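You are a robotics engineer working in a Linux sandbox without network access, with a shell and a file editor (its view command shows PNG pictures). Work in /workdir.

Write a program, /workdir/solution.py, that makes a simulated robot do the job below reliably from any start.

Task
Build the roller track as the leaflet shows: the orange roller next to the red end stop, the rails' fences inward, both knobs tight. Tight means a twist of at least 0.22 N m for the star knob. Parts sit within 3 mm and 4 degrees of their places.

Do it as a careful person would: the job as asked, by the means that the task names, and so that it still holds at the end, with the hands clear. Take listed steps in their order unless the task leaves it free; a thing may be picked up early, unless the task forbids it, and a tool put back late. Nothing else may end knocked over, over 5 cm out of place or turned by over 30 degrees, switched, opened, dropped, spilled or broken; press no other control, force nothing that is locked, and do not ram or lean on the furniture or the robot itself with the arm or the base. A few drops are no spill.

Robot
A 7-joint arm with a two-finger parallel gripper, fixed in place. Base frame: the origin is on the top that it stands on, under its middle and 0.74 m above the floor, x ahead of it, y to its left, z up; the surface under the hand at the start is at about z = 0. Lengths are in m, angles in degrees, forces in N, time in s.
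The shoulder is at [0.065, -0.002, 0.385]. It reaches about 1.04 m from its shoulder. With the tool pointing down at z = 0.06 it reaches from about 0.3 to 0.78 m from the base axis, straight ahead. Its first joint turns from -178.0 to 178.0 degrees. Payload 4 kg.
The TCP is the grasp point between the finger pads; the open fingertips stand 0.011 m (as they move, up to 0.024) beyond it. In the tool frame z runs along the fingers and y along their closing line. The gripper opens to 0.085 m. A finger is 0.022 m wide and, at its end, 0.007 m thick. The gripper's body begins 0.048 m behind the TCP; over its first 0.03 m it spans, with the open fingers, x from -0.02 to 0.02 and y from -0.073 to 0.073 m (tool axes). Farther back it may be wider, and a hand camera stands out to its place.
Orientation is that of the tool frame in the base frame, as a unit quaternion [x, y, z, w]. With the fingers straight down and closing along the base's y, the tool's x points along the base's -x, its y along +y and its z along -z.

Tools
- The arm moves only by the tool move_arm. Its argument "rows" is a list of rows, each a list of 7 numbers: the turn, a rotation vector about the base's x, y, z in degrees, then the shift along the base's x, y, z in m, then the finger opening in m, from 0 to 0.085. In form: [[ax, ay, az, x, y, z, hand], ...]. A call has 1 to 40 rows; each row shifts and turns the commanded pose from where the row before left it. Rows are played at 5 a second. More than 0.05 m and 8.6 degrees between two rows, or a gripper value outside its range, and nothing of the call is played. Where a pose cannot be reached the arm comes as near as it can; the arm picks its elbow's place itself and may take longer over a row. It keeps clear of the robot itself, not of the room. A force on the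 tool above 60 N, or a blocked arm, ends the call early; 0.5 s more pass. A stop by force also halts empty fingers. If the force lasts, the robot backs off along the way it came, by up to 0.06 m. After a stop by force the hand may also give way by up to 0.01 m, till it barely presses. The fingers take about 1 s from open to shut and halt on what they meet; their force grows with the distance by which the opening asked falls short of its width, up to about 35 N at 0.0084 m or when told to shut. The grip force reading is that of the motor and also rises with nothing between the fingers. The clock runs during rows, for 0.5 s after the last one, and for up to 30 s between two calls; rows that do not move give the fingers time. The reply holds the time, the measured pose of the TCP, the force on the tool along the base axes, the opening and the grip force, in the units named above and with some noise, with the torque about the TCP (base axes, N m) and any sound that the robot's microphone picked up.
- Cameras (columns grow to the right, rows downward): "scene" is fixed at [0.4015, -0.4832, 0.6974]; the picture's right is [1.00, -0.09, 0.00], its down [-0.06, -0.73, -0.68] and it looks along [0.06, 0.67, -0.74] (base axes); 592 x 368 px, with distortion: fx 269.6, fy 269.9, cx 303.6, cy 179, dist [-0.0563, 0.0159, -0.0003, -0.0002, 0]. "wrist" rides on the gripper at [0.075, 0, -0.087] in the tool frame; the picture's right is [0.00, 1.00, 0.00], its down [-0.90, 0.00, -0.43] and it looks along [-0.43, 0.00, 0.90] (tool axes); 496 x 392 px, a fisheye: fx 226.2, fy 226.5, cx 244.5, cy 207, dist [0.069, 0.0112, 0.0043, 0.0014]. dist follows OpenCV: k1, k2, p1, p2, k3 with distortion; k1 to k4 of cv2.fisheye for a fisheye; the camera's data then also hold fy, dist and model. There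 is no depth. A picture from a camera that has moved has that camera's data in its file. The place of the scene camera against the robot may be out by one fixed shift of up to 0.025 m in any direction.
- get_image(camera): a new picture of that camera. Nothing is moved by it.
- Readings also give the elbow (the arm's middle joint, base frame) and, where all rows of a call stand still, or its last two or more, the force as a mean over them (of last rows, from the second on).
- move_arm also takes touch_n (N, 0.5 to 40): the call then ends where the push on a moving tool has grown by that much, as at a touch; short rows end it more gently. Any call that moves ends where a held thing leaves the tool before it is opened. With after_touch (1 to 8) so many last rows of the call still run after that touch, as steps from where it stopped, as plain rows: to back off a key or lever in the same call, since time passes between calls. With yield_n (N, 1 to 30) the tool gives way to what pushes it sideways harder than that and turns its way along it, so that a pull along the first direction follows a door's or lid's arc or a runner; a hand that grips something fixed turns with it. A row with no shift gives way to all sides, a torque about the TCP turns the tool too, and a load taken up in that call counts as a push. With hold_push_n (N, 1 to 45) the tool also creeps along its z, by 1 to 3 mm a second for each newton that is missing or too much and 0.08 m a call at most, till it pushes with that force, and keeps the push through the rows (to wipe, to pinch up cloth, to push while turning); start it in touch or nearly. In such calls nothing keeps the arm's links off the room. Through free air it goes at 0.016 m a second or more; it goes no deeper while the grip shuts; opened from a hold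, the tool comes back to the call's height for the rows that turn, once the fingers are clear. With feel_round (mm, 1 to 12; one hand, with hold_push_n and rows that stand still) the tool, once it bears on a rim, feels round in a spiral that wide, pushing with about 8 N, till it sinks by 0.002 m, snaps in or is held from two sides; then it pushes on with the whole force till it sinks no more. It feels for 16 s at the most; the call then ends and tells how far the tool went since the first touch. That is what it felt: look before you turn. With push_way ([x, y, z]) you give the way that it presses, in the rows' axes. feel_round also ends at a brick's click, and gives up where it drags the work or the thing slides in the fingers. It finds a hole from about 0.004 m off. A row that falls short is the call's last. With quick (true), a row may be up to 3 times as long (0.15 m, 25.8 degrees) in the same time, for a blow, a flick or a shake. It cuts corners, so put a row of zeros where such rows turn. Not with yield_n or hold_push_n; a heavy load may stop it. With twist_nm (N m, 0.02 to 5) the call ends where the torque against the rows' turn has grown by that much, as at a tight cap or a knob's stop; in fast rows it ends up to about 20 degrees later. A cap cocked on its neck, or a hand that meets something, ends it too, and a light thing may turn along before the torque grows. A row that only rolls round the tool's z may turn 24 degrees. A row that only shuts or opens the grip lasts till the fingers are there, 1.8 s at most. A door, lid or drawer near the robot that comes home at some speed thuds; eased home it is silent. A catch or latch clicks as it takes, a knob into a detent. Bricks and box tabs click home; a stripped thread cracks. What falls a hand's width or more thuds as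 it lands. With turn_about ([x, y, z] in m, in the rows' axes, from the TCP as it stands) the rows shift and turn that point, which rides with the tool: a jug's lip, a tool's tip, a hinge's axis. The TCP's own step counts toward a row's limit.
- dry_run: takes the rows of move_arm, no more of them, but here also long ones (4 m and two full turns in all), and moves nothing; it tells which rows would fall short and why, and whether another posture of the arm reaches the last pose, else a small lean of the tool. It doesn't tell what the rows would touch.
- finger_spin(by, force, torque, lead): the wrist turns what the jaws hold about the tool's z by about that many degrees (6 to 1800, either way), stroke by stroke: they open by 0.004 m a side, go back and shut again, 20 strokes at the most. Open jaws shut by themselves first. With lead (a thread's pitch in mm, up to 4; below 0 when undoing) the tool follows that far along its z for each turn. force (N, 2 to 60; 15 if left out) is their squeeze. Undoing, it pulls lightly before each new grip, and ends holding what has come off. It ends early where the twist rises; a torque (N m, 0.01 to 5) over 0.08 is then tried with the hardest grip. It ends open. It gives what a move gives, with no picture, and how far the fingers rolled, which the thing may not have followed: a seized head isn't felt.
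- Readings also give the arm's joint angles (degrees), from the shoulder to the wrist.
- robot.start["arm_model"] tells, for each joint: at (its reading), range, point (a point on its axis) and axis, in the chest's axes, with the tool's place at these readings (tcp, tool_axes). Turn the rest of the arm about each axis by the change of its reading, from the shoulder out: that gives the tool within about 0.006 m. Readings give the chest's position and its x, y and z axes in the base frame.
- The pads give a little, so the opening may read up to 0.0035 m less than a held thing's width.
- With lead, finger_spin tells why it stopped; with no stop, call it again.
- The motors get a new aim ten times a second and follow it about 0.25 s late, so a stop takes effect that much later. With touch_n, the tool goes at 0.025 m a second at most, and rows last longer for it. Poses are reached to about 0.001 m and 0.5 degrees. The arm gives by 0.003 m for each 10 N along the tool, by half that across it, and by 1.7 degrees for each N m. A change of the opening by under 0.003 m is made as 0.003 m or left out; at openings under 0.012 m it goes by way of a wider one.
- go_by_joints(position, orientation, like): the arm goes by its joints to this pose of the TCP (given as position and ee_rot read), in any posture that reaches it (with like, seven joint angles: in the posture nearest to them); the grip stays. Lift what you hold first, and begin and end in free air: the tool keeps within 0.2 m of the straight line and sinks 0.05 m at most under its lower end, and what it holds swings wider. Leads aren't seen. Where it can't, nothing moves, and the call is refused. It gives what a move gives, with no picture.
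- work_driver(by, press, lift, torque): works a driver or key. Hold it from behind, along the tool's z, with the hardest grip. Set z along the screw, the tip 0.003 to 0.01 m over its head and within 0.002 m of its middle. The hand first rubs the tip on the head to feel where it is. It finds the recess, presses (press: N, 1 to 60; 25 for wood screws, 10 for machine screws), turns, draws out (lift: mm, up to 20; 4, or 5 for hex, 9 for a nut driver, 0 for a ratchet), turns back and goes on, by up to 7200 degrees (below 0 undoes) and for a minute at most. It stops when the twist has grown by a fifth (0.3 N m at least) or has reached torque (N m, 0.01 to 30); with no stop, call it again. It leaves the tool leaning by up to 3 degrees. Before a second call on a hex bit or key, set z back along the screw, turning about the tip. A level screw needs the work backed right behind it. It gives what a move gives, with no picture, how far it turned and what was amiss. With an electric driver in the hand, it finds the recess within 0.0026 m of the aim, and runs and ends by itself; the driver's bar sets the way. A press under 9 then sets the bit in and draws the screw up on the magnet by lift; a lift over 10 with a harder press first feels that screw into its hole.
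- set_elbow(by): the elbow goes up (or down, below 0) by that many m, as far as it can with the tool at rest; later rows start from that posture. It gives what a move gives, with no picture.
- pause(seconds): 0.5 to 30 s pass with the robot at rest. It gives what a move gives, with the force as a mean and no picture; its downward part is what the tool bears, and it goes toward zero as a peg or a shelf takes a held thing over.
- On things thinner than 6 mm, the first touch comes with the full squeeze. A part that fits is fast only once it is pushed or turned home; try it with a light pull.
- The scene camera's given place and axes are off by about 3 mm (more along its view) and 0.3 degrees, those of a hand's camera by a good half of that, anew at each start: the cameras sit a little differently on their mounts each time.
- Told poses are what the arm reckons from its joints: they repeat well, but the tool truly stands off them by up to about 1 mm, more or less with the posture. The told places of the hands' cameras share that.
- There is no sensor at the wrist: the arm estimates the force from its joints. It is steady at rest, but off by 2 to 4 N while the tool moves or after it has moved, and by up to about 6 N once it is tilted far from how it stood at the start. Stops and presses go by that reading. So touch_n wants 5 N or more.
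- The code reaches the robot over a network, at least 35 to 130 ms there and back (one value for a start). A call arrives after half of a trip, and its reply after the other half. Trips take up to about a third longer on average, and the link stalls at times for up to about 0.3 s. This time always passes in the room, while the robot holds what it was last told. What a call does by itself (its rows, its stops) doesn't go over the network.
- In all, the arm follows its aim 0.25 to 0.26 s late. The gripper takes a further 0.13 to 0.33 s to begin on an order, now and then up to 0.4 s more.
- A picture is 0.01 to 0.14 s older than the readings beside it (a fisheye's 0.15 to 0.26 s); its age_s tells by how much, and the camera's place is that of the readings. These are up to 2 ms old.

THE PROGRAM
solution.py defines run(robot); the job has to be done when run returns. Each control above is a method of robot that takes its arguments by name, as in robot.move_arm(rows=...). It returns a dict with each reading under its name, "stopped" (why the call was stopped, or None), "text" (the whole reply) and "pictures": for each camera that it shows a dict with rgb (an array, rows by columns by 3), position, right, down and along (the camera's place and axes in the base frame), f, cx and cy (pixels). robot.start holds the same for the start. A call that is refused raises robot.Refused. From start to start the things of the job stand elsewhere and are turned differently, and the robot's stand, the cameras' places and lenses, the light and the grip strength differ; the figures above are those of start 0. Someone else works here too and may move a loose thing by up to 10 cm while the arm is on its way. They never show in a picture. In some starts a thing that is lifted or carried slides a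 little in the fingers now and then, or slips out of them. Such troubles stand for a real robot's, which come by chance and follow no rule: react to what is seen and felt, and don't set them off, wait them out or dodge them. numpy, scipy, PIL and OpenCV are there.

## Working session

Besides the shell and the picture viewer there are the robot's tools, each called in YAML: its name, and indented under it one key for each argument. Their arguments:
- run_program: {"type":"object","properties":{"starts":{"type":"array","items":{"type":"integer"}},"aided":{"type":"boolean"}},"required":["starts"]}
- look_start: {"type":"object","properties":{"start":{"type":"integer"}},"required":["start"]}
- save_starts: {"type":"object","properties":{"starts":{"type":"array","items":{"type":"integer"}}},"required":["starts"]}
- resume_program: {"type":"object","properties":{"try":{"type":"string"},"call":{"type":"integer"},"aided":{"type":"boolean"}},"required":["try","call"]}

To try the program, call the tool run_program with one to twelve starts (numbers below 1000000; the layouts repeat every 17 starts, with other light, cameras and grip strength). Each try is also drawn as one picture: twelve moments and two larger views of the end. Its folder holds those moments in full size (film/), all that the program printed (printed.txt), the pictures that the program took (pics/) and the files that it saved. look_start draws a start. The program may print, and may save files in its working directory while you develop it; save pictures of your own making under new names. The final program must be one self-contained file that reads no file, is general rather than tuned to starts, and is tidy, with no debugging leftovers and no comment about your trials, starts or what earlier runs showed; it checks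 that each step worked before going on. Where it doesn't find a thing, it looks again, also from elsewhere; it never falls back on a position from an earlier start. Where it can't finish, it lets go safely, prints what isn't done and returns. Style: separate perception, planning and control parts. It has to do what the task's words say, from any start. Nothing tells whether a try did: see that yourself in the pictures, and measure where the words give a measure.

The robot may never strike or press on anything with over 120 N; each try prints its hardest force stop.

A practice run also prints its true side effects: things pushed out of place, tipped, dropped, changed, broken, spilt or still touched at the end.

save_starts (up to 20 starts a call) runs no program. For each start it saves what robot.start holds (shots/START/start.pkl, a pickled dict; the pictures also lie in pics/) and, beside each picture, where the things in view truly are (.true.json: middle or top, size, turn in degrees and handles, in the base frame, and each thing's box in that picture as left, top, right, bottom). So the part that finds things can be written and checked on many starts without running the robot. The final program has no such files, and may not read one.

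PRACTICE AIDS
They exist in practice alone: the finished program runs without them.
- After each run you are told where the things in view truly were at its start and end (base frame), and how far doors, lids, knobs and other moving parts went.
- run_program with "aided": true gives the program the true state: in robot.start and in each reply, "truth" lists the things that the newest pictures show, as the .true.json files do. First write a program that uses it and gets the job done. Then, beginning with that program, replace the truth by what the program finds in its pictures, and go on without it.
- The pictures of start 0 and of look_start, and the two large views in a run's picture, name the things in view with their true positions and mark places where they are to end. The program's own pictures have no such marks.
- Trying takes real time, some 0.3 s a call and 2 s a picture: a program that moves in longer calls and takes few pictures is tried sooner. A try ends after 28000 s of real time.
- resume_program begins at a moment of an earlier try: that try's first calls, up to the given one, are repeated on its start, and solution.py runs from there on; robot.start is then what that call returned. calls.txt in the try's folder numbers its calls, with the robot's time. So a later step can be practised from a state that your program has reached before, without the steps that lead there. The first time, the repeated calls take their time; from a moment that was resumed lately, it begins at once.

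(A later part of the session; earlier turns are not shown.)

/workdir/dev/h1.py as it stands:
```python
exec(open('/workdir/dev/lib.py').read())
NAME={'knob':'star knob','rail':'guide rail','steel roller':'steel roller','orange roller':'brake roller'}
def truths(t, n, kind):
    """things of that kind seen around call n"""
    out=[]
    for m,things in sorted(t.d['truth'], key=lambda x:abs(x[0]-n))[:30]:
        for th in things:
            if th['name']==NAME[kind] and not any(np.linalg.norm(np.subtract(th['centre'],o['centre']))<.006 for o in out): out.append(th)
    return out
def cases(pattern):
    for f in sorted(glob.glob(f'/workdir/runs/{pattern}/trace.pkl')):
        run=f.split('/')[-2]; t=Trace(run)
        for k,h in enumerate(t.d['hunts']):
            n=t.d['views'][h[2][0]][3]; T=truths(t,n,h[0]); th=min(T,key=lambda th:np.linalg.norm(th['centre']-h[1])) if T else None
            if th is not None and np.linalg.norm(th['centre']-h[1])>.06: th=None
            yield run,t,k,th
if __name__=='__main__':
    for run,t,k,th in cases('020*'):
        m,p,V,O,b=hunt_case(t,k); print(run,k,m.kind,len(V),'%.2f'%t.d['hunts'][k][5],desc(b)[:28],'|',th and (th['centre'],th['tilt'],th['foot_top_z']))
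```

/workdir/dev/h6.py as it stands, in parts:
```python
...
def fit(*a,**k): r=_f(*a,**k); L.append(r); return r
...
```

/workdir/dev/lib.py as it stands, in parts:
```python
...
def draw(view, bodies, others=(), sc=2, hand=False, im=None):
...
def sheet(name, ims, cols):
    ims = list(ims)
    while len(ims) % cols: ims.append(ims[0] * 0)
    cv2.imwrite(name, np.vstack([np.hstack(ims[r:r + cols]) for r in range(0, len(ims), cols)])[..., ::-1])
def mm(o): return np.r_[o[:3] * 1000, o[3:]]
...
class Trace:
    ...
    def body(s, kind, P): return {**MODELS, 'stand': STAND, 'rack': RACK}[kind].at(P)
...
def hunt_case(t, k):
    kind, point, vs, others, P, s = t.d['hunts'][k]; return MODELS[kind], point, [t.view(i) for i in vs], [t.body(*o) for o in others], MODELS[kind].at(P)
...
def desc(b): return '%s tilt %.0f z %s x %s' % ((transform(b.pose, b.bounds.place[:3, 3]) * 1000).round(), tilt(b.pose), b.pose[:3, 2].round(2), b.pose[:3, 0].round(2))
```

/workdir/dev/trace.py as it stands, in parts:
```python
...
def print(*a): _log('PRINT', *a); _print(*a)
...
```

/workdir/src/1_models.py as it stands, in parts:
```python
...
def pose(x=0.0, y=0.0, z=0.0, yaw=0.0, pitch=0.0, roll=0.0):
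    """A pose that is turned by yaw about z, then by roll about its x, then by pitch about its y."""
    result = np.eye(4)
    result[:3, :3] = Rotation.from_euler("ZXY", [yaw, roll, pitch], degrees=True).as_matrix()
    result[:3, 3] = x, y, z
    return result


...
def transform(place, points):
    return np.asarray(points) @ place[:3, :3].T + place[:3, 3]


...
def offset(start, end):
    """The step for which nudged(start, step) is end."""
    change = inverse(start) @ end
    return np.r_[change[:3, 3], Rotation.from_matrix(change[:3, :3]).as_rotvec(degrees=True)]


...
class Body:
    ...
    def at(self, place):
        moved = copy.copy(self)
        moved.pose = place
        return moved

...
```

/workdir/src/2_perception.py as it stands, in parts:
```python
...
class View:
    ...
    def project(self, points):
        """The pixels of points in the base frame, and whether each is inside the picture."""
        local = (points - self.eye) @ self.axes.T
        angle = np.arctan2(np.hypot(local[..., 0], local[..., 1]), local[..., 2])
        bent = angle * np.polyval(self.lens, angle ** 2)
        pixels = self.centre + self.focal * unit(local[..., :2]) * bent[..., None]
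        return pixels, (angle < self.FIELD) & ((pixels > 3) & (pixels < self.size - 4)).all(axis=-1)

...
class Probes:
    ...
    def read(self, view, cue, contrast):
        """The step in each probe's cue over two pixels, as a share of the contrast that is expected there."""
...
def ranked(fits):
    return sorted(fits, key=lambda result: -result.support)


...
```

run_program:
  starts: [255,256,257,258,259,260,261,262,263,264,265,266]

```text
start 255: the program ran to its end; ended at 563 s after 321 calls; force stops 0; side effects: none; picture: runs/026_start255/film.png
truly, at the start (base frame, m): steel roller middle [0.33, 0.637, 0.019], turned -90.0 degrees; steel roller middle [0.33, 0.413, 0.019], turned -90.0 degrees; steel roller middle [0.33, 0.525, 0.019], turned -90.0 degrees; steel roller middle [0.33, 0.469, 0.019], turned -90.0 degrees; brake roller middle [0.33, 0.581, 0.019], turned -90.0 degrees; guide rail middle [0.282, -0.014, 0.013], turned -3.0 degrees; guide rail middle [0.39, -0.123, 0.013], turned 0.0 degrees; star knob middle [0.414, -0.284, 0.02], turned 42.0 degrees; star knob middle [0.331, -0.224, 0.02], turned -117.0 degrees; leaflet middle [0.636, 0.245, 0.133], turned -86.0 degrees; track frame middle [0.33, 0.2, 0.039], turned -90.0 degrees
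truly, at the end (base frame, m): steel roller middle [0.33, 0.152, 0.038], turned -90.0 degrees; steel roller middle [0.33, 0.321, 0.038], turned -90.0 degrees; steel roller middle [0.329, 0.208, 0.038], turned -90.0 degrees; steel roller middle [0.33, 0.264, 0.038], turned -90.0 degrees; brake roller middle [0.33, 0.096, 0.038], turned -90.0 degrees; guide rail middle [0.428, 0.2, 0.059], turned -90.0 degrees; guide rail middle [0.231, 0.201, 0.059], turned 90.0 degrees; star knob middle [0.433, 0.2, 0.068], turned 85.0 degrees; star knob middle [0.227, 0.2, 0.068], turned -13.0 degrees; track frame middle [0.33, 0.2, 0.039], turned -90.0 degrees; leaflet middle [0.636, 0.245, 0.133], turned -86.0 degrees
The roller track is built.

start 256: the program ran to its end; ended at 590 s after 355 calls; force stops 0; side effects: none; picture: runs/026_start256/film.png
truly, at the start (base frame, m): steel roller middle [0.28, 0.587, 0.019], turned -90.0 degrees; steel roller middle [0.28, 0.363, 0.019], turned -90.0 degrees; steel roller middle [0.28, 0.475, 0.019], turned -90.0 degrees; steel roller middle [0.28, 0.419, 0.019], turned -90.0 degrees; brake roller middle [0.28, 0.531, 0.019], turned -90.0 degrees; guide rail middle [0.298, -0.07, 0.013], turned 2.0 degrees; guide rail middle [0.3, -0.156, 0.013], turned -1.0 degrees; star knob middle [0.26, -0.322, 0.02], turned 6.0 degrees; star knob middle [0.531, -0.177, 0.02], turned 26.0 degrees; leaflet middle [0.528, 0.236, 0.133], turned -88.0 degrees; track frame middle [0.28, 0.15, 0.039], turned -90.0 degrees
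truly, at the end (base frame, m): steel roller middle [0.281, 0.159, 0.038], turned -90.0 degrees; steel roller middle [0.281, 0.27, 0.038], turned -90.0 degrees; steel roller middle [0.28, 0.103, 0.038], turned -90.0 degrees; steel roller middle [0.28, 0.214, 0.038], turned -90.0 degrees; brake roller middle [0.281, 0.047, 0.038], turned -90.0 degrees; guide rail middle [0.181, 0.151, 0.059], turned 90.0 degrees; guide rail middle [0.379, 0.15, 0.059], turned -90.0 degrees; star knob middle [0.383, 0.15, 0.068], turned 82.0 degrees; star knob middle [0.177, 0.15, 0.068], turned 109.0 degrees; leaflet middle [0.528, 0.236, 0.133], turned -88.0 degrees; track frame middle [0.28, 0.15, 0.039], turned -90.0 degrees
The roller track is built.

start 257: the program ran to its end; ended at 5603 s after 1562 calls; force stops 0; side effects: none; picture: runs/026_start257/film.png
truly, at the start (base frame, m): steel roller middle [0.28, 0.687, 0.019], turned -90.0 degrees; steel roller middle [0.28, 0.463, 0.019], turned -90.0 degrees; steel roller middle [0.28, 0.575, 0.019], turned -90.0 degrees; steel roller middle [0.28, 0.519, 0.019], turned -90.0 degrees; brake roller middle [0.28, 0.631, 0.019], turned -90.0 degrees; guide rail middle [0.372, 0.046, 0.013], turned -3.0 degrees; guide rail middle [0.298, -0.024, 0.013], turned 1.0 degrees; star knob middle [0.274, -0.17, 0.02], turned -96.0 degrees; star knob middle [0.468, -0.126, 0.02], turned -19.0 degrees; track frame middle [0.28, 0.25, 0.039], turned -90.0 degrees
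truly, at the end (base frame, m): steel roller middle [0.281, 0.258, 0.038], turned -90.0 degrees; steel roller middle [0.281, 0.369, 0.038], turned -90.0 degrees; steel roller middle [0.279, 0.202, 0.038], turned -90.0 degrees; steel roller middle [0.28, 0.314, 0.038], turned -90.0 degrees; brake roller middle [0.281, 0.146, 0.038], turned -90.0 degrees; guide rail middle [0.241, 0.24, 0.078], turned 83.0 degrees; guide rail middle [0.181, 0.251, 0.059], turned 90.0 degrees; star knob middle [0.274, -0.17, 0.02], turned -96.0 degrees; star knob middle [0.468, -0.126, 0.02], turned -19.0 degrees; track frame middle [0.28, 0.25, 0.039], turned -90.0 degrees; leaflet middle [0.582, 0.389, 0.133], turned -80.0 degrees
Setback: the rail slipped out of the fingers
Setback: no rail was found
Setback: no rail was found
Setback: no rail was found
Setback: no rail was found
Setback: no rail was found
Setback: no rail was found
Setback: no rail was found
Setback: no rail was found
Setback: no rail was found
Not done: left rail not fitted, right knob not fitted, left knob not fitted

start 258: the program ran to its end; ended at 617 s after 349 calls; force stops 0; side effects: none; picture: runs/026_start258/film.png
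truly, at the start (base frame, m): steel roller middle [0.33, 0.637, 0.019], turned -90.0 degrees; steel roller middle [0.33, 0.413, 0.019], turned -90.0 degrees; steel roller middle [0.33, 0.525, 0.019], turned -90.0 degrees; steel roller middle [0.33, 0.469, 0.019], turned -90.0 degrees; brake roller middle [0.33, 0.581, 0.019], turned -90.0 degrees; guide rail middle [0.374, 0.005, 0.013], turned 3.0 degrees; guide rail middle [0.281, -0.093, 0.013], turned -8.0 degrees; star knob middle [0.145, -0.219, 0.02], turned -29.0 degrees; star knob middle [0.328, -0.179, 0.02], turned -169.0 degrees; leaflet middle [0.623, 0.285, 0.133], turned -87.0 degrees
truly, at the end (base frame, m): steel roller middle [0.331, 0.207, 0.038], turned -90.0 degrees; steel roller middle [0.331, 0.319, 0.038], turned -90.0 degrees; steel roller middle [0.33, 0.151, 0.038], turned -90.0 degrees; steel roller middle [0.331, 0.263, 0.038], turned -90.0 degrees; brake roller middle [0.33, 0.096, 0.038], turned -90.0 degrees; guide rail middle [0.231, 0.2, 0.059], turned 90.0 degrees; guide rail middle [0.429, 0.201, 0.059], turned -90.0 degrees; star knob middle [0.227, 0.2, 0.068], turned 105.0 degrees; star knob middle [0.433, 0.2, 0.068], turned -99.0 degrees; track frame middle [0.33, 0.2, 0.039], turned -90.0 degrees; leaflet middle [0.623, 0.285, 0.133], turned -87.0 degrees
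Setback: the rail slipped out of the fingers
The roller track is built.

start 259: the program ran to its end; ended at 542 s after 321 calls; force stops 0; side effects: none; picture: runs/026_start259/film.png
truly, at the start (base frame, m): steel roller middle [0.33, 0.737, 0.019], turned -90.0 degrees; steel roller middle [0.33, 0.513, 0.019], turned -90.0 degrees; steel roller middle [0.33, 0.625, 0.019], turned -90.0 degrees; steel roller middle [0.33, 0.569, 0.019], turned -90.0 degrees; brake roller middle [0.33, 0.681, 0.019], turned -90.0 degrees; guide rail middle [0.329, 0.087, 0.013], turned -8.0 degrees; guide rail middle [0.354, -0.044, 0.013], turned 15.0 degrees; star knob middle [0.151, -0.095, 0.02], turned -124.0 degrees; star knob middle [0.283, -0.14, 0.02], turned -111.0 degrees; leaflet middle [0.631, 0.32, 0.133], turned -105.0 degrees; track frame middle [0.33, 0.3, 0.039], turned -90.0 degrees
truly, at the end (base frame, m): steel roller middle [0.33, 0.308, 0.038], turned -90.0 degrees; steel roller middle [0.33, 0.419, 0.038], turned -90.0 degrees; steel roller middle [0.33, 0.252, 0.038], turned -90.0 degrees; steel roller middle [0.33, 0.363, 0.038], turned -90.0 degrees; brake roller middle [0.33, 0.196, 0.038], turned -90.0 degrees; guide rail middle [0.429, 0.3, 0.059], turned -90.0 degrees; guide rail middle [0.232, 0.3, 0.059], turned 90.0 degrees; star knob middle [0.227, 0.3, 0.068], turned -59.0 degrees; star knob middle [0.433, 0.3, 0.068], turned -21.0 degrees; track frame middle [0.33, 0.3, 0.039], turned -90.0 degrees; leaflet middle [0.631, 0.32, 0.133], turned -105.0 degrees
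The roller track is built.

start 260: the program ran to its end; ended at 600 s after 361 calls; force stops 0; side effects: none; picture: runs/026_start260/film.png
truly, at the start (base frame, m): steel roller middle [0.28, 0.537, 0.019], turned -90.0 degrees; steel roller middle [0.28, 0.313, 0.019], turned -90.0 degrees; steel roller middle [0.28, 0.425, 0.019], turned -90.0 degrees; steel roller middle [0.28, 0.369, 0.019], turned -90.0 degrees; brake roller middle [0.28, 0.481, 0.019], turned -90.0 degrees; guide rail middle [0.283, -0.136, 0.013], turned -7.0 degrees; guide rail middle [0.28, -0.225, 0.013], turned 4.0 degrees; star knob middle [0.248, -0.332, 0.02], turned -22.0 degrees; star knob middle [0.392, -0.349, 0.02], turned 40.0 degrees; leaflet middle [0.553, 0.183, 0.133], turned -94.0 degrees; track frame middle [0.28, 0.1, 0.039], turned -90.0 degrees
truly, at the end (base frame, m): steel roller middle [0.28, 0.053, 0.038], turned -90.0 degrees; steel roller middle [0.28, 0.221, 0.038], turned -90.0 degrees; steel roller middle [0.28, 0.109, 0.038], turned -90.0 degrees; steel roller middle [0.28, 0.164, 0.038], turned -90.0 degrees; brake roller middle [0.28, -0.003, 0.038], turned -90.0 degrees; guide rail middle [0.378, 0.101, 0.059], turned -90.0 degrees; guide rail middle [0.181, 0.101, 0.059], turned 90.0 degrees; star knob middle [0.383, 0.1, 0.068], turned 65.0 degrees; star knob middle [0.177, 0.1, 0.068], turned 88.0 degrees; track frame middle [0.28, 0.1, 0.039], turned -90.0 degrees; leaflet middle [0.553, 0.183, 0.133], turned -94.0 degrees
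The roller track is built.

start 261: the program ran to its end; ended at 659 s after 386 calls; force stops 0; side effects: none; picture: runs/026_start261/film.png
truly, at the start (base frame, m): steel roller middle [0.33, 0.337, 0.019], turned -90.0 degrees; steel roller middle [0.33, 0.113, 0.019], turned -90.0 degrees; steel roller middle [0.33, 0.225, 0.019], turned -90.0 degrees; steel roller middle [0.33, 0.169, 0.019], turned -90.0 degrees; brake roller middle [0.33, 0.281, 0.019], turned -90.0 degrees; guide rail middle [0.357, -0.313, 0.013], turned 9.0 degrees; guide rail middle [0.314, -0.392, 0.013], turned 0.0 degrees; star knob middle [0.215, -0.563, 0.02], turned -128.0 degrees; star knob middle [0.359, -0.48, 0.02], turned -173.0 degrees; track frame middle [0.33, -0.1, 0.039], turned -90.0 degrees; leaflet middle [0.645, -0.202, 0.133], turned -86.0 degrees
truly, at the end (base frame, m): steel roller middle [0.33, -0.148, 0.038], turned -90.0 degrees; steel roller middle [0.33, 0.02, 0.038], turned -90.0 degrees; steel roller middle [0.33, -0.092, 0.038], turned -90.0 degrees; steel roller middle [0.331, -0.036, 0.038], turned -90.0 degrees; brake roller middle [0.329, -0.203, 0.038], turned -90.0 degrees; guide rail middle [0.429, -0.101, 0.059], turned -90.0 degrees; guide rail middle [0.231, -0.1, 0.059], turned 90.0 degrees; star knob middle [0.433, -0.1, 0.068], turned -91.0 degrees; star knob middle [0.227, -0.1, 0.068], turned -168.0 degrees; track frame middle [0.33, -0.1, 0.039], turned -90.0 degrees; leaflet middle [0.645, -0.202, 0.133], turned -86.0 degrees
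Setback: the fingers did not shut on the rail
The roller track is built.

start 262: the program ran to its end; ended at 656 s after 377 calls; force stops 0; side effects: none; picture: runs/026_start262/film.png
truly, at the start (base frame, m): steel roller middle [0.33, 0.537, 0.019], turned -90.0 degrees; steel roller middle [0.33, 0.313, 0.019], turned -90.0 degrees; steel roller middle [0.33, 0.425, 0.019], turned -90.0 degrees; steel roller middle [0.33, 0.369, 0.019], turned -90.0 degrees; brake roller middle [0.33, 0.481, 0.019], turned -90.0 degrees; guide rail middle [0.322, -0.114, 0.013], turned 7.0 degrees; guide rail middle [0.377, -0.223, 0.013], turned 17.0 degrees; star knob middle [0.19, -0.304, 0.02], turned -11.0 degrees; star knob middle [0.315, -0.329, 0.02], turned -94.0 degrees; track frame middle [0.33, 0.1, 0.039], turned -90.0 degrees; leaflet middle [0.62, 0.179, 0.133], turned -79.0 degrees
truly, at the end (base frame, m): steel roller middle [0.331, 0.109, 0.038], turned -90.0 degrees; steel roller middle [0.33, 0.221, 0.038], turned -90.0 degrees; steel roller middle [0.33, 0.053, 0.038], turned -90.0 degrees; steel roller middle [0.33, 0.165, 0.038], turned -90.0 degrees; brake roller middle [0.33, -0.003, 0.038], turned -90.0 degrees; guide rail middle [0.231, 0.1, 0.059], turned 90.0 degrees; guide rail middle [0.428, 0.1, 0.059], turned -90.0 degrees; star knob middle [0.433, 0.1, 0.068], turned 70.0 degrees; star knob middle [0.227, 0.1, 0.068], turned -33.0 degrees; track frame middle [0.33, 0.1, 0.039], turned -90.0 degrees; leaflet middle [0.62, 0.179, 0.133], turned -79.0 degrees
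Setback: the rail is not where it was seen
The roller track is built.

start 263: the program ran to its end; ended at 648 s after 369 calls; force stops 0; side effects: none; picture: runs/026_start263/film.png
truly, at the start (base frame, m): steel roller middle [0.33, 0.737, 0.019], turned -90.0 degrees; steel roller middle [0.33, 0.513, 0.019], turned -90.0 degrees; steel roller middle [0.33, 0.625, 0.019], turned -90.0 degrees; steel roller middle [0.33, 0.569, 0.019], turned -90.0 degrees; brake roller middle [0.33, 0.681, 0.019], turned -90.0 degrees; guide rail middle [0.333, 0.096, 0.013], turned -5.0 degrees; guide rail middle [0.294, -0.033, 0.013], turned 3.0 degrees; star knob middle [0.256, -0.191, 0.02], turned -147.0 degrees; star knob middle [0.393, -0.116, 0.02], turned 37.0 degrees; track frame middle [0.33, 0.3, 0.039], turned -90.0 degrees; leaflet middle [0.594, 0.246, 0.133], turned -92.0 degrees
truly, at the end (base frame, m): steel roller middle [0.33, 0.252, 0.038], turned -90.0 degrees; steel roller middle [0.33, 0.421, 0.038], turned -90.0 degrees; steel roller middle [0.331, 0.309, 0.038], turned -90.0 degrees; steel roller middle [0.33, 0.365, 0.038], turned -90.0 degrees; brake roller middle [0.33, 0.197, 0.038], turned -90.0 degrees; guide rail middle [0.231, 0.3, 0.059], turned 90.0 degrees; guide rail middle [0.428, 0.3, 0.059], turned -90.0 degrees; star knob middle [0.433, 0.3, 0.068], turned -91.0 degrees; star knob middle [0.227, 0.3, 0.068], turned 110.0 degrees; leaflet middle [0.594, 0.246, 0.133], turned -92.0 degrees; track frame middle [0.33, 0.3, 0.039], turned -90.0 degrees
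Setback: the knob is not where it was seen
The roller track is built.

start 264: the program ran to its end; ended at 586 s after 358 calls; force stops 0; side effects: none; picture: runs/026_start264/film.png
truly, at the start (base frame, m): steel roller middle [0.33, 0.587, 0.019], turned -90.0 degrees; steel roller middle [0.33, 0.363, 0.019], turned -90.0 degrees; steel roller middle [0.33, 0.475, 0.019], turned -90.0 degrees; steel roller middle [0.33, 0.419, 0.019], turned -90.0 degrees; brake roller middle [0.33, 0.531, 0.019], turned -90.0 degrees; guide rail middle [0.299, -0.07, 0.013], turned 10.0 degrees; guide rail middle [0.393, -0.187, 0.013], turned -14.0 degrees; star knob middle [0.153, -0.342, 0.02], turned 101.0 degrees; star knob middle [0.36, -0.35, 0.02], turned 175.0 degrees
truly, at the end (base frame, m): steel roller middle [0.329, 0.157, 0.038], turned -90.0 degrees; steel roller middle [0.331, 0.269, 0.038], turned -90.0 degrees; steel roller middle [0.33, 0.101, 0.038], turned -90.0 degrees; steel roller middle [0.33, 0.214, 0.038], turned -90.0 degrees; brake roller middle [0.331, 0.047, 0.038], turned -90.0 degrees; guide rail middle [0.231, 0.151, 0.059], turned 90.0 degrees; guide rail middle [0.429, 0.15, 0.059], turned -90.0 degrees; star knob middle [0.433, 0.15, 0.068], turned -166.0 degrees; star knob middle [0.227, 0.15, 0.068], turned -85.0 degrees; track frame middle [0.33, 0.15, 0.039], turned -90.0 degrees; leaflet middle [0.649, 0.141, 0.133], turned -82.0 degrees
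The roller track is built.

start 265: the program ran to its end; ended at 561 s after 323 calls; force stops 0; side effects: none; picture: runs/026_start265/film.png
truly, at the start (base frame, m): steel roller middle [0.33, 0.637, 0.019], turned -90.0 degrees; steel roller middle [0.33, 0.413, 0.019], turned -90.0 degrees; steel roller middle [0.33, 0.525, 0.019], turned -90.0 degrees; steel roller middle [0.33, 0.469, 0.019], turned -90.0 degrees; brake roller middle [0.33, 0.581, 0.019], turned -90.0 degrees; guide rail middle [0.276, -0.036, 0.013], turned -1.0 degrees; guide rail middle [0.349, -0.099, 0.013], turned -2.0 degrees; star knob middle [0.282, -0.17, 0.02], turned -129.0 degrees; star knob middle [0.525, -0.212, 0.02], turned -48.0 degrees; track frame middle [0.33, 0.2, 0.039], turned -90.0 degrees
truly, at the end (base frame, m): steel roller middle [0.33, 0.207, 0.038], turned -90.0 degrees; steel roller middle [0.33, 0.319, 0.038], turned -90.0 degrees; steel roller middle [0.33, 0.153, 0.038], turned -90.0 degrees; steel roller middle [0.33, 0.265, 0.038], turned -90.0 degrees; brake roller middle [0.33, 0.097, 0.038], turned -90.0 degrees; guide rail middle [0.428, 0.2, 0.059], turned -90.0 degrees; guide rail middle [0.231, 0.201, 0.059], turned 90.0 degrees; star knob middle [0.227, 0.2, 0.068], turned -80.0 degrees; star knob middle [0.433, 0.2, 0.068], turned 20.0 degrees; track frame middle [0.33, 0.2, 0.039], turned -90.0 degrees; leaflet middle [0.628, 0.257, 0.133], turned -96.0 degrees
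The roller track is built.

start 266: the program ran to its end; ended at 600 s after 355 calls; force stops 0; side effects: none; picture: runs/026_start266/film.png
truly, at the start (base frame, m): steel roller middle [0.33, 0.537, 0.019], turned -90.0 degrees; steel roller middle [0.33, 0.313, 0.019], turned -90.0 degrees; steel roller middle [0.33, 0.425, 0.019], turned -90.0 degrees; steel roller middle [0.33, 0.369, 0.019], turned -90.0 degrees; brake roller middle [0.33, 0.481, 0.019], turned -90.0 degrees; guide rail middle [0.304, -0.129, 0.013], turned -179.0 degrees; guide rail middle [0.415, -0.205, 0.013], turned -6.0 degrees; star knob middle [0.203, -0.228, 0.02], turned 177.0 degrees; star knob middle [0.306, -0.353, 0.02], turned 79.0 degrees; leaflet middle [0.634, 0.097, 0.133], turned -94.0 degrees; track frame middle [0.33, 0.1, 0.039], turned -90.0 degrees
truly, at the end (base frame, m): steel roller middle [0.33, 0.109, 0.038], turned -90.0 degrees; steel roller middle [0.331, 0.219, 0.038], turned -90.0 degrees; steel roller middle [0.33, 0.051, 0.038], turned -90.0 degrees; steel roller middle [0.331, 0.163, 0.038], turned -90.0 degrees; brake roller middle [0.33, -0.004, 0.038], turned -90.0 degrees; guide rail middle [0.429, 0.101, 0.059], turned -90.0 degrees; guide rail middle [0.232, 0.101, 0.059], turned 90.0 degrees; star knob middle [0.433, 0.1, 0.068], turned -108.0 degrees; star knob middle [0.227, 0.1, 0.068], turned 148.0 degrees; track frame middle [0.33, 0.1, 0.039], turned -90.0 degrees; leaflet middle [0.634, 0.097, 0.133], turned -94.0 degrees
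The roller track is built.
```

```bash
cd /workdir; grep -n "HUNT\|RIGHT\|PRINT" runs/026_start257/trace.txt | cut -c1-170 | head -40; grep -n -B12 -A3 "PRINT Setback" runs/026_start261/trace.txt | cut -c1-230
```

```text
145:PRINT Setback: the rail slipped out of the fingers
167:    HUNT0 rail [239. 242.  67.] 4 views 37s s0.54 n1078 [242. 242.  76.] tilt 6 z [0.05 0.09 0.99] x [ 0.12  0.99 -0.1 ] no
176:    HUNT1 rail [241. 240.  69.] 4 views 36s s0.59 n1140 [241. 242.  76.] tilt 7 z [0.08 0.09 0.99] x [ 0.12  0.99 -0.1 ] no
185:    HUNT2 rail [240. 242.  70.] 4 views 37s s0.56 n1143 [242. 242.  76.] tilt 7 z [0.08 0.09 0.99] x [ 0.12  0.99 -0.1 ] no
205:    HUNT3 rail [238. 242.  66.] 4 views 37s s0.59 n1070 [241. 242.  76.] tilt 6 z [0.06 0.09 0.99] x [ 0.11  0.99 -0.1 ] no
214:    HUNT4 rail [239. 242.  69.] 4 views 36s s0.60 n1136 [242. 242.  76.] tilt 7 z [0.07 0.09 0.99] x [ 0.11  0.99 -0.1 ] no
223:    HUNT5 rail [239. 253.  68.] 4 views 35s s0.58 n1125 [241. 242.  76.] tilt 7 z [0.07 0.09 0.99] x [ 0.12  0.99 -0.1 ] no
243:    HUNT6 rail [238. 243.  67.] 4 views 35s s0.58 n1094 [241. 242.  76.] tilt 6 z [0.06 0.09 0.99] x [ 0.12  0.99 -0.1 ] no
287:    HUNT7 rail [241. 242.  67.] 4 views 38s s0.55 n1081 [241. 242.  76.] tilt 6 z [0.06 0.09 0.99] x [ 0.12  0.99 -0.1 ] no
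296:    HUNT8 rail [240. 249.  69.] 4 views 38s s0.56 n1090 [241. 242.  76.] tilt 6 z [0.06 0.09 0.99] x [ 0.12  0.99 -0.09] no
316:    HUNT9 rail [238. 242.  63.] 4 views 36s s0.57 n1065 [241. 242.  76.] tilt 6 z [0.06 0.09 0.99] x [ 0.12  0.99 -0.1 ] no
325:    HUNT10 rail [236. 242.  64.] 4 views 38s s0.56 n1065 [241. 242.  76.] tilt 6 z [0.06 0.09 0.99] x [ 0.12  0.99 -0.1 ] no
346:    HUNT11 rail [240. 242.  64.] 4 views 37s s0.57 n1059 [241. 242.  76.] tilt 6 z [0.05 0.09 0.99] x [ 0.12  0.99 -0.1 ] no
355:    HUNT12 rail [239. 243.  68.] 4 views 36s s0.56 n1095 [241. 242.  76.] tilt 6 z [0.06 0.09 0.99] x [ 0.12  0.99 -0.1 ] no
364:    HUNT13 rail [237. 242.  64.] 4 views 37s s0.53 n1064 [241. 242.  76.] tilt 6 z [0.05 0.09 0.99] x [ 0.12  0.99 -0.1 ] no
373:    HUNT14 rail [239. 257.  68.] 4 views 35s s0.55 n1090 [241. 242.  76.] tilt 6 z [0.06 0.09 0.99] x [ 0.12  0.99 -0.1 ] no
374:PRINT Setback: no rail was found
395:    HUNT15 rail [238. 243.  67.] 4 views 38s s0.52 n1089 [241. 241.  76.] tilt 6 z [0.06 0.08 0.99] x [ 0.12  0.99 -0.09] no
404:    HUNT16 rail [240. 243.  67.] 4 views 34s s0.58 n1094 [241. 242.  76.] tilt 7 z [0.08 0.09 0.99] x [ 0.12  0.99 -0.1 ] no
413:    HUNT17 rail [238. 241.  64.] 4 views 37s s0.53 n1057 [241. 242.  76.] tilt 6 z [0.05 0.09 0.99] x [ 0.12  0.99 -0.1 ] no
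433:    HUNT18 rail [239. 241.  64.] 4 views 37s s0.58 n1058 [241. 242.  76.] tilt 6 z [0.07 0.09 0.99] x [ 0.12  0.99 -0.1 ] no
442:    HUNT19 rail [238. 241.  63.] 4 views 38s s0.55 n1058 [241. 242.  76.] tilt 6 z [0.05 0.09 0.99] x [ 0.12  0.99 -0.1 ] no
451:    HUNT20 rail [239. 241.  64.] 4 views 35s s0.57 n1061 [241. 242.  76.] tilt 6 z [0.06 0.09 0.99] x [ 0.12  0.99 -0.1 ] no
472:    HUNT21 rail [239. 242.  62.] 4 views 38s s0.57 n1054 [241. 242.  76.] tilt 6 z [0.06 0.09 0.99] x [ 0.12  0.99 -0.1 ] no
481:    HUNT22 rail [237. 242.  64.] 4 views 38s s0.54 n1054 [241. 242.  76.] tilt 6 z [0.04 0.09 0.99] x [ 0.12  0.99 -0.1 ] no
490:    HUNT23 rail [240. 241.  63.] 4 views 37s s0.57 n1059 [241. 242.  76.] tilt 6 z [0.06 0.09 0.99] x [ 0.12  0.99 -0.1 ] no
491:PRINT Setback: no rail was found
513:    HUNT24 rail [243. 242.  67.] 4 views 36s s0.55 n1063 [241. 242.  77.] tilt 6 z [0.05 0.09 0.99] x [ 0.12  0.99 -0.1 ] no
522:    HUNT25 rail [242. 244.  73.] 4 views 37s s0.58 n1132 [241. 242.  76.] tilt 7 z [0.07 0.09 0.99] x [ 0.12  0.99 -0.1 ] no
542:    HUNT26 rail [241. 241.  75.] 4 views 35s s0.55 n1121 [242. 242.  76.] tilt 7 z [0.07 0.09 0.99] x [ 0.12  0.99 -0.1 ] no
551:    HUNT27 rail [239. 242.  68.] 4 views 35s s0.56 n1070 [241. 242.  76.] tilt 6 z [0.05 0.09 0.99] x [ 0.12  0.99 -0.09] no
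572:    HUNT28 rail [237. 242.  66.] 4 views 38s s0.54 n1060 [242. 242.  77.] tilt 6 z [0.04 0.09 0.99] x [ 0.12  0.99 -0.1 ] no
581:    HUNT29 rail [237. 242.  66.] 4 views 38s s0.54 n1069 [241. 242.  76.] tilt 6 z [0.05 0.09 0.99] x [ 0.12  0.99 -0.1 ] no
590:    HUNT30 rail [242. 259.  66.] 4 views 37s s0.57 n1062 [241. 242.  76.] tilt 6 z [0.05 0.09 0.99] x [ 0.12  0.99 -0.09] no
591:PRINT Setback: no rail was found
612:    HUNT31 rail [240. 242.  66.] 4 views 37s s0.58 n1059 [241. 242.  76.] tilt 6 z [0.05 0.09 0.99] x [ 0.12  0.99 -0.1 ] no
621:    HUNT32 rail [239. 243.  65.] 4 views 36s s0.57 n1066 [241. 242.  76.] tilt 6 z [0.06 0.09 0.99] x [ 0.12  0.99 -0.09] no
641:    HUNT33 rail [242. 241.  69.] 4 views 35s s0.57 n1068 [241. 242.  76.] tilt 6 z [0.06 0.09 0.99] x [ 0.12  0.99 -0.1 ] no
650:    HUNT34 rail [241. 242.  69.] 4 views 34s s0.56 n1066 [241. 242.  76.] tilt 6 z [0.05 0.09 0.99] x [ 0.12  0.99 -0.1 ] no
671:    HUNT35 rail [239. 242.  68.] 4 views 36s s0.55 n1067 [241. 242.  76.] tilt 6 z [0.05 0.09 0.99] x [ 0.12  0.99 -0.1 ] no
148-#130 213.8 check_seated.look.shoot.rest 0  [0.2504, -0.1153, 0.1368] y-90.0 p11.8 r0.5 F [-1.1, -0.8, 0.0] T [0.4, -0.16, -0.22] g 0.0852 0.0 J [-54, 30, -14, 140, -6, 16, -42]
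149-    fit83 v33 inspect.locate_frame frame s0.88 n256 moved [-1.09  0.41 -0.59 -0.03  0.03 -0.08] at [331.  -98.6  -0.6] -90.2
150-    fit84 v33 check_seated.inspect rail s0.88 n191 moved [-0.19 -0.87  0.14  0.34  0.27 -0.16] at [ 228.2 -100.1   46.7] 89.9
151-#132 219.5 approach.travel.follow 17  [0.3618, -0.3293, 0.1343] y9.3 p-0.2 r-0.2 F [-1.1, 0.0, 2.4] T [0.03, -0.07, -0.17] g 0.0223 0.1 J [-66, 44, -29, 105, 33, 38, 27] miss [-0.2 -0.4 -0.7 -0.1 -0.2 -0.3]
152-#133 220.5 approach.look.shoot.rest 0  [0.3618, -0.3292, 0.1345] y9.3 p-0.2 r-0.4 F [-1.0, 0.0, 2.3] T [0.01, -0.07, -0.17] g 0.0223 0.1 J [-66, 44, -29, 105, 33, 38, 27]
153-    fit85 v34 ranked.settle rail s0.83 n210 moved [-2.15 -0.05  0.31  0.05 -0.03 -0.17] at [ 356.2 -308.9    0.3] 9.3
154-    fit86 v34 refit.settle rail s0.86 n210 moved [-0.07  0.03  0.15  0.05 -0.03 -0.01] at [ 356.1 -308.9    0.5] 9.3
155-#135 221.9 take.follow 2  [0.3601, -0.33, 0.0699] y9.2 p-0.0 r0.1 F [0.4, -1.5, 1.7] T [0.26, 0.03, -0.08] g 0.0223 0.0 J [-64, 51, -24, 106, 39, 30, 22] miss [ 0.4 -0.2 -0.3 -0.  -0.  -0.1]
156-#136 223.0 take.look.shoot.rest 0  [0.3598, -0.33, 0.0702] y9.2 p-0.0 r-0.0 F [0.8, -0.8, 1.8] T [0.07, 0.04, -0.03] g 0.0223 0.0 J [-63, 51, -24, 106, 38, 30, 22]
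157-    fit87 v35 ranked.settle rail s0.94 n174 moved [-0.01 -0.39 -0.08  0.05 -0.03 -0.02] at [ 356.2 -309.3    0.4] 9.3
158-#138 225.2 take.feel_to 1 ['touch_n'] [0.3595, -0.3298, 0.0349] y9.2 p-0.0 r0.1 F [0.7, -0.8, 3.6] T [0.35, 0.02, 0.08] g 0.0223 0.1 J [-61, 55, -20, 106, 40, 26, 21] miss [-0.2  0.2 -0.5  0.   0.   0. ]
159-#139 226.3 take.set_opening 1  [0.3599, -0.3297, 0.0353] y9.3 p0.1 r0.4 F [0.1, -0.3, 3.8] T [0.14, -0.02, -0.09] g 0.0 28.3 J [-61, 55, -21, 105, 40, 26, 21] miss [ 0.2  0.3 -0.1  0.2  0.1  0.1]
160:PRINT Setback: the fingers did not shut on the rail
161-#140 227.5 let_go.set_opening 1  [0.3599, -0.3297, 0.0353] y9.3 p0.1 r0.4 F [0.0, -0.3, 4.0] T [0.15, -0.03, -0.1] g 0.0139 0.0 J [-61, 55, -21, 105, 40, 26, 21] miss [ 0.2  0.3 -0.1  0.2  0.1  0.1]
162-#141 228.4 let_go 2  [0.3598, -0.3298, 0.1051] y9.3 p0.2 r0.4 F [0.5, -0.4, 0.1] T [0.28, 0.18, -0.12] g 0.0139 0.0 J [-65, 47, -27, 105, 35, 35, 25] miss [-0.1 -0.1 -0.2 -0.   0.1  0. ]
163-#142 233.8 survey.travel.follow 24  [0.1901, -0.3572, 0.3203] y-69.9 p-14.9 r0.2 F [1.8, 0.7, 2.0] T [0.18, 0.53, -0.16] g 0.0852 0.1 J [-91, 7, -23, 118, 4, 39, -4] miss [ 0.   0.1  0.   0.1 -0.1  0.2]
```

View /workdir/runs/026_start257/film.png

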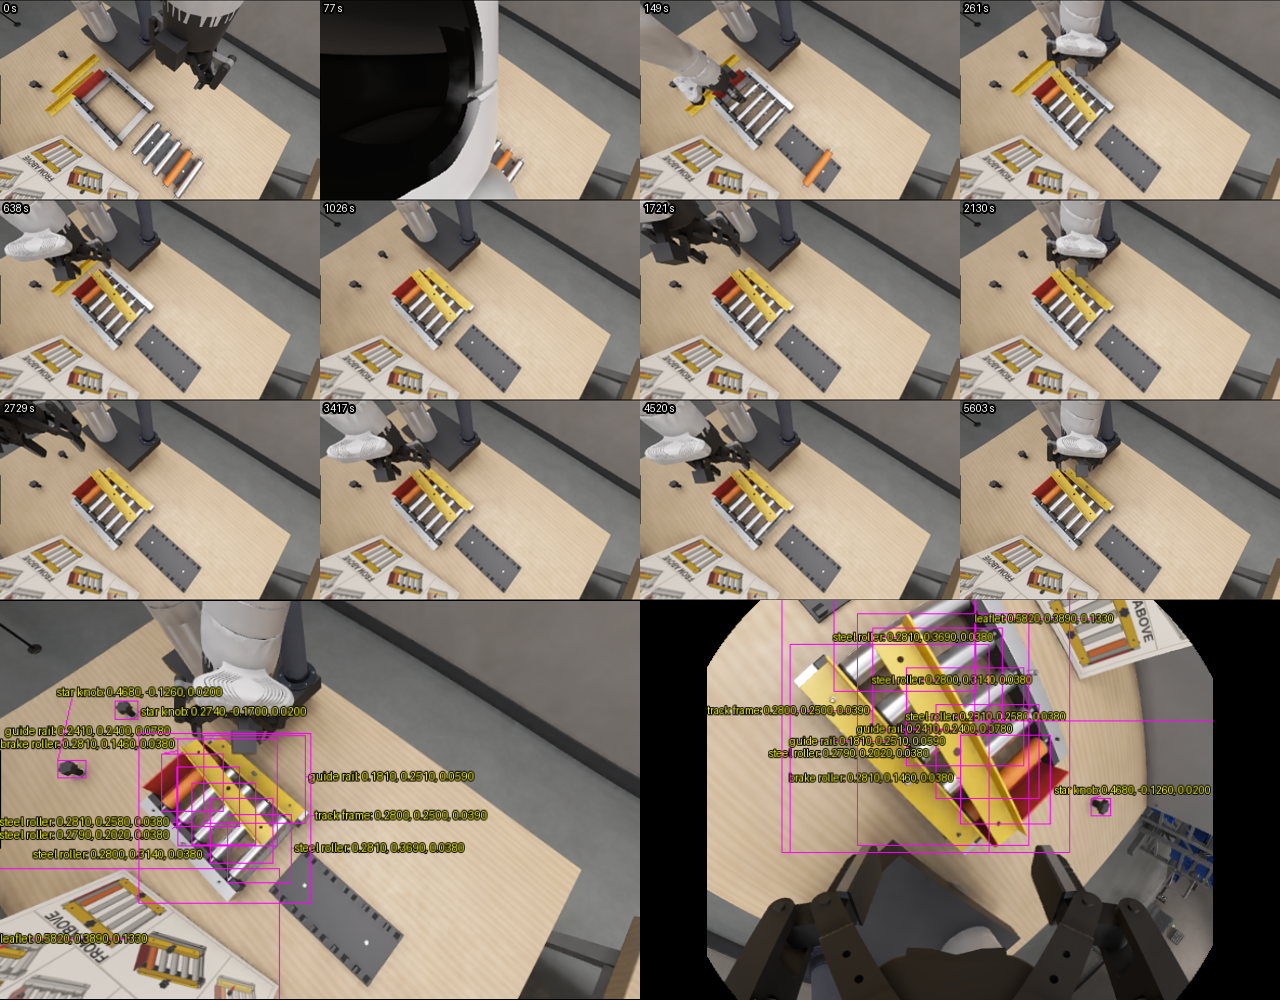

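```bash
cd /workdir; cat dev/h5.py dev/h6.py; cat > dev/k2.py <<'EOF'
exec(open('dev/lib.py').read())
t=Trace('026_start257'); print(t.d['views'][10][2][1]*1000)
model,point,views,others,res=hunt_case(t,0)
for v in views:
    f=fit(res,[v],others,[.002,.002,.002,1,.5,.5],3); print('%.2f'%f.support,f.seen,mm(offset(res.pose,f.body.pose)))
sheet('m1.png',[draw(v,[res],others,2)[40:700,150:900] for v in views],2)
EOF
python3 dev/k2.py
```

```text
# collects true hunt cases into a small pickle
exec(open('/workdir/dev/h1.py').read().split("if __name__")[0])
out=[]
for run,t,k,th in cases('02*'):
    kind,point,vs,others,P,s=t.d['hunts'][k]
    if kind not in ('knob','rail'): continue
    key=(run,kind,None if th is None else tuple(np.round(th['centre'],2)))
    if th is not None and sum(o['key']==key for o in out)>=2: continue
    if th is None and s<0.3: continue
    out.append(dict(key=key,run=run,k=k,kind=kind,point=point,views=[t.d['views'][i] for i in vs],others=others,P=P,s=s,th=th))
    print(run,k,kind,len(vs),'%.2f'%s,desc(MODELS[kind].at(P))[:28],'|',th and (th['centre'],th['tilt']),flush=True)
pickle.dump(out,open('/workdir/dev/hunts.pkl','wb'))
exec(open('/workdir/dev/lib.py').read())
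H=pickle.load(open('/workdir/dev/hunts.pkl','rb')); B={**MODELS,'stand':STAND,'rack':RACK}
_f=fit; L=[]
def fit(*a,**k): r=_f(*a,**k); L.append(r); return r
def case(h):
    V=[]
    for p,o,m,_ in h['views']: v=View(p,o,Mount(*m)); v.rgb=p['rgb']; V.append(v)
    return MODELS[h['kind']],h['point'],V,[B[k].at(P) for k,P in h['others']]
if __name__=='__main__':
  for h in H:
    if not eval(sys.argv[1]): continue
    m,p,V,O=case(h); t0=time.time(); r=identify(m,p,V,O); f=best_of(L[-4:]); th=h['th']
    print(h['run'],h['k'],m.kind,len(V),'%.0fs %.2f->%.2f'%(time.time()-t0,h['s'],f.support),desc(r or f.body)[:28],'OK' if r else 'no','|',th and (th['centre'],th['tilt']), flush=True)
[ 1.38  0.35 -1.14]
0.53 216 [ 0.07  0.59  1.4   1.11 -0.05 -0.09]
0.63 271 [ 0.71 -0.11  1.04 -0.52  0.34  0.18]
0.65 322 [-0.09 -0.93  1.33  0.58 -0.04  0.12]
0.62 266 [-0.34  0.42  0.36 -0.07 -0.3  -0.06]
```

View /workdir/m1.png

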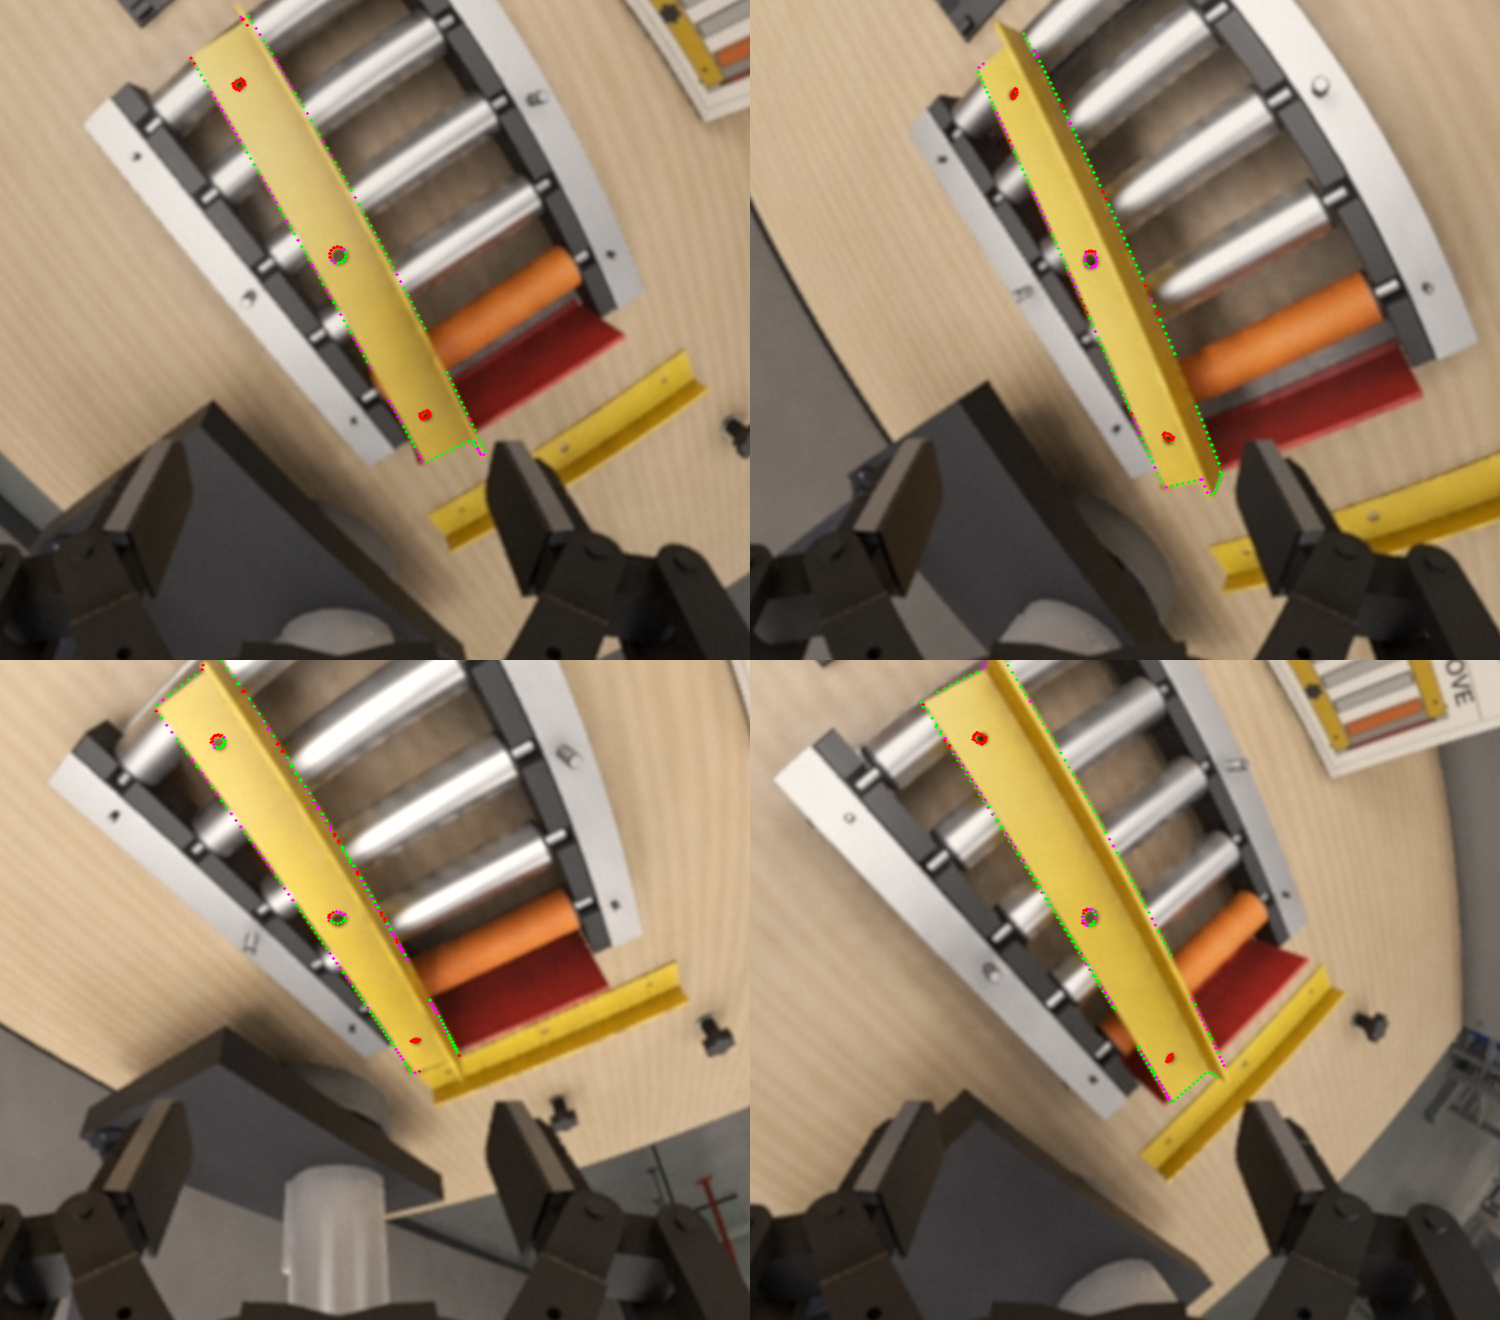

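```bash
cd /workdir; cat > dev/k2.py <<'EOF'
exec(open('dev/lib.py').read())
t=Trace('026_start257')
model,point,views,others,res=hunt_case(t,0)
best=[]
for dx in (-.003,-.0015,0,.0015,.003):
  for roll in (-10,-5,0,5,10):
    f=fit(res.at(res.pose@pose(dx,roll=roll)),views,others,[.005,.005,.005,6,1,1],3); best.append(f)
for f in ranked(best)[:5]: print('%.2f'%f.support,f.seen,mm(offset(res.pose,f.body.pose)),desc(f.body))
ims=[]
for v in views[:3]:
    im=draw(v,[res],others,6)
    for x in (-.14,-.11,0,.11,.14):
        uv=v.project(transform(res.pose,[[x,0,.003]]))[0][0]; a,b=np.clip(uv.astype(int)-22,0,v.size-44); ims.append(im[b*6:(b+44)*6,a*6:(a+44)*6])
sheet('m1.png',ims,5)
EOF
python3 dev/k2.py
```

```text
0.55 1060 [ 0.01 -0.16  0.09 -0.62  0.14  0.05] [242. 242.  76.] tilt 6 z [0.04 0.1  0.99] x [ 0.11  0.99 -0.1 ]
0.55 1062 [ 0.04 -0.18  0.13 -0.65  0.17  0.06] [242. 242.  76.] tilt 6 z [0.04 0.1  0.99] x [ 0.11  0.99 -0.1 ]
0.55 1061 [ 0.04 -0.17  0.11 -0.65  0.19  0.07] [242. 242.  76.] tilt 6 z [0.04 0.1  0.99] x [ 0.11  0.99 -0.1 ]
0.55 1062 [ 0.05 -0.19  0.12 -0.7   0.17  0.07] [242. 242.  76.] tilt 6 z [0.04 0.1  0.99] x [ 0.11  0.99 -0.1 ]
0.55 1077 [-0.06  0.02 -0.02  0.09 -0.06 -0.02] [242. 242.  76.] tilt 6 z [0.06 0.09 0.99] x [ 0.12  0.99 -0.1 ]
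```

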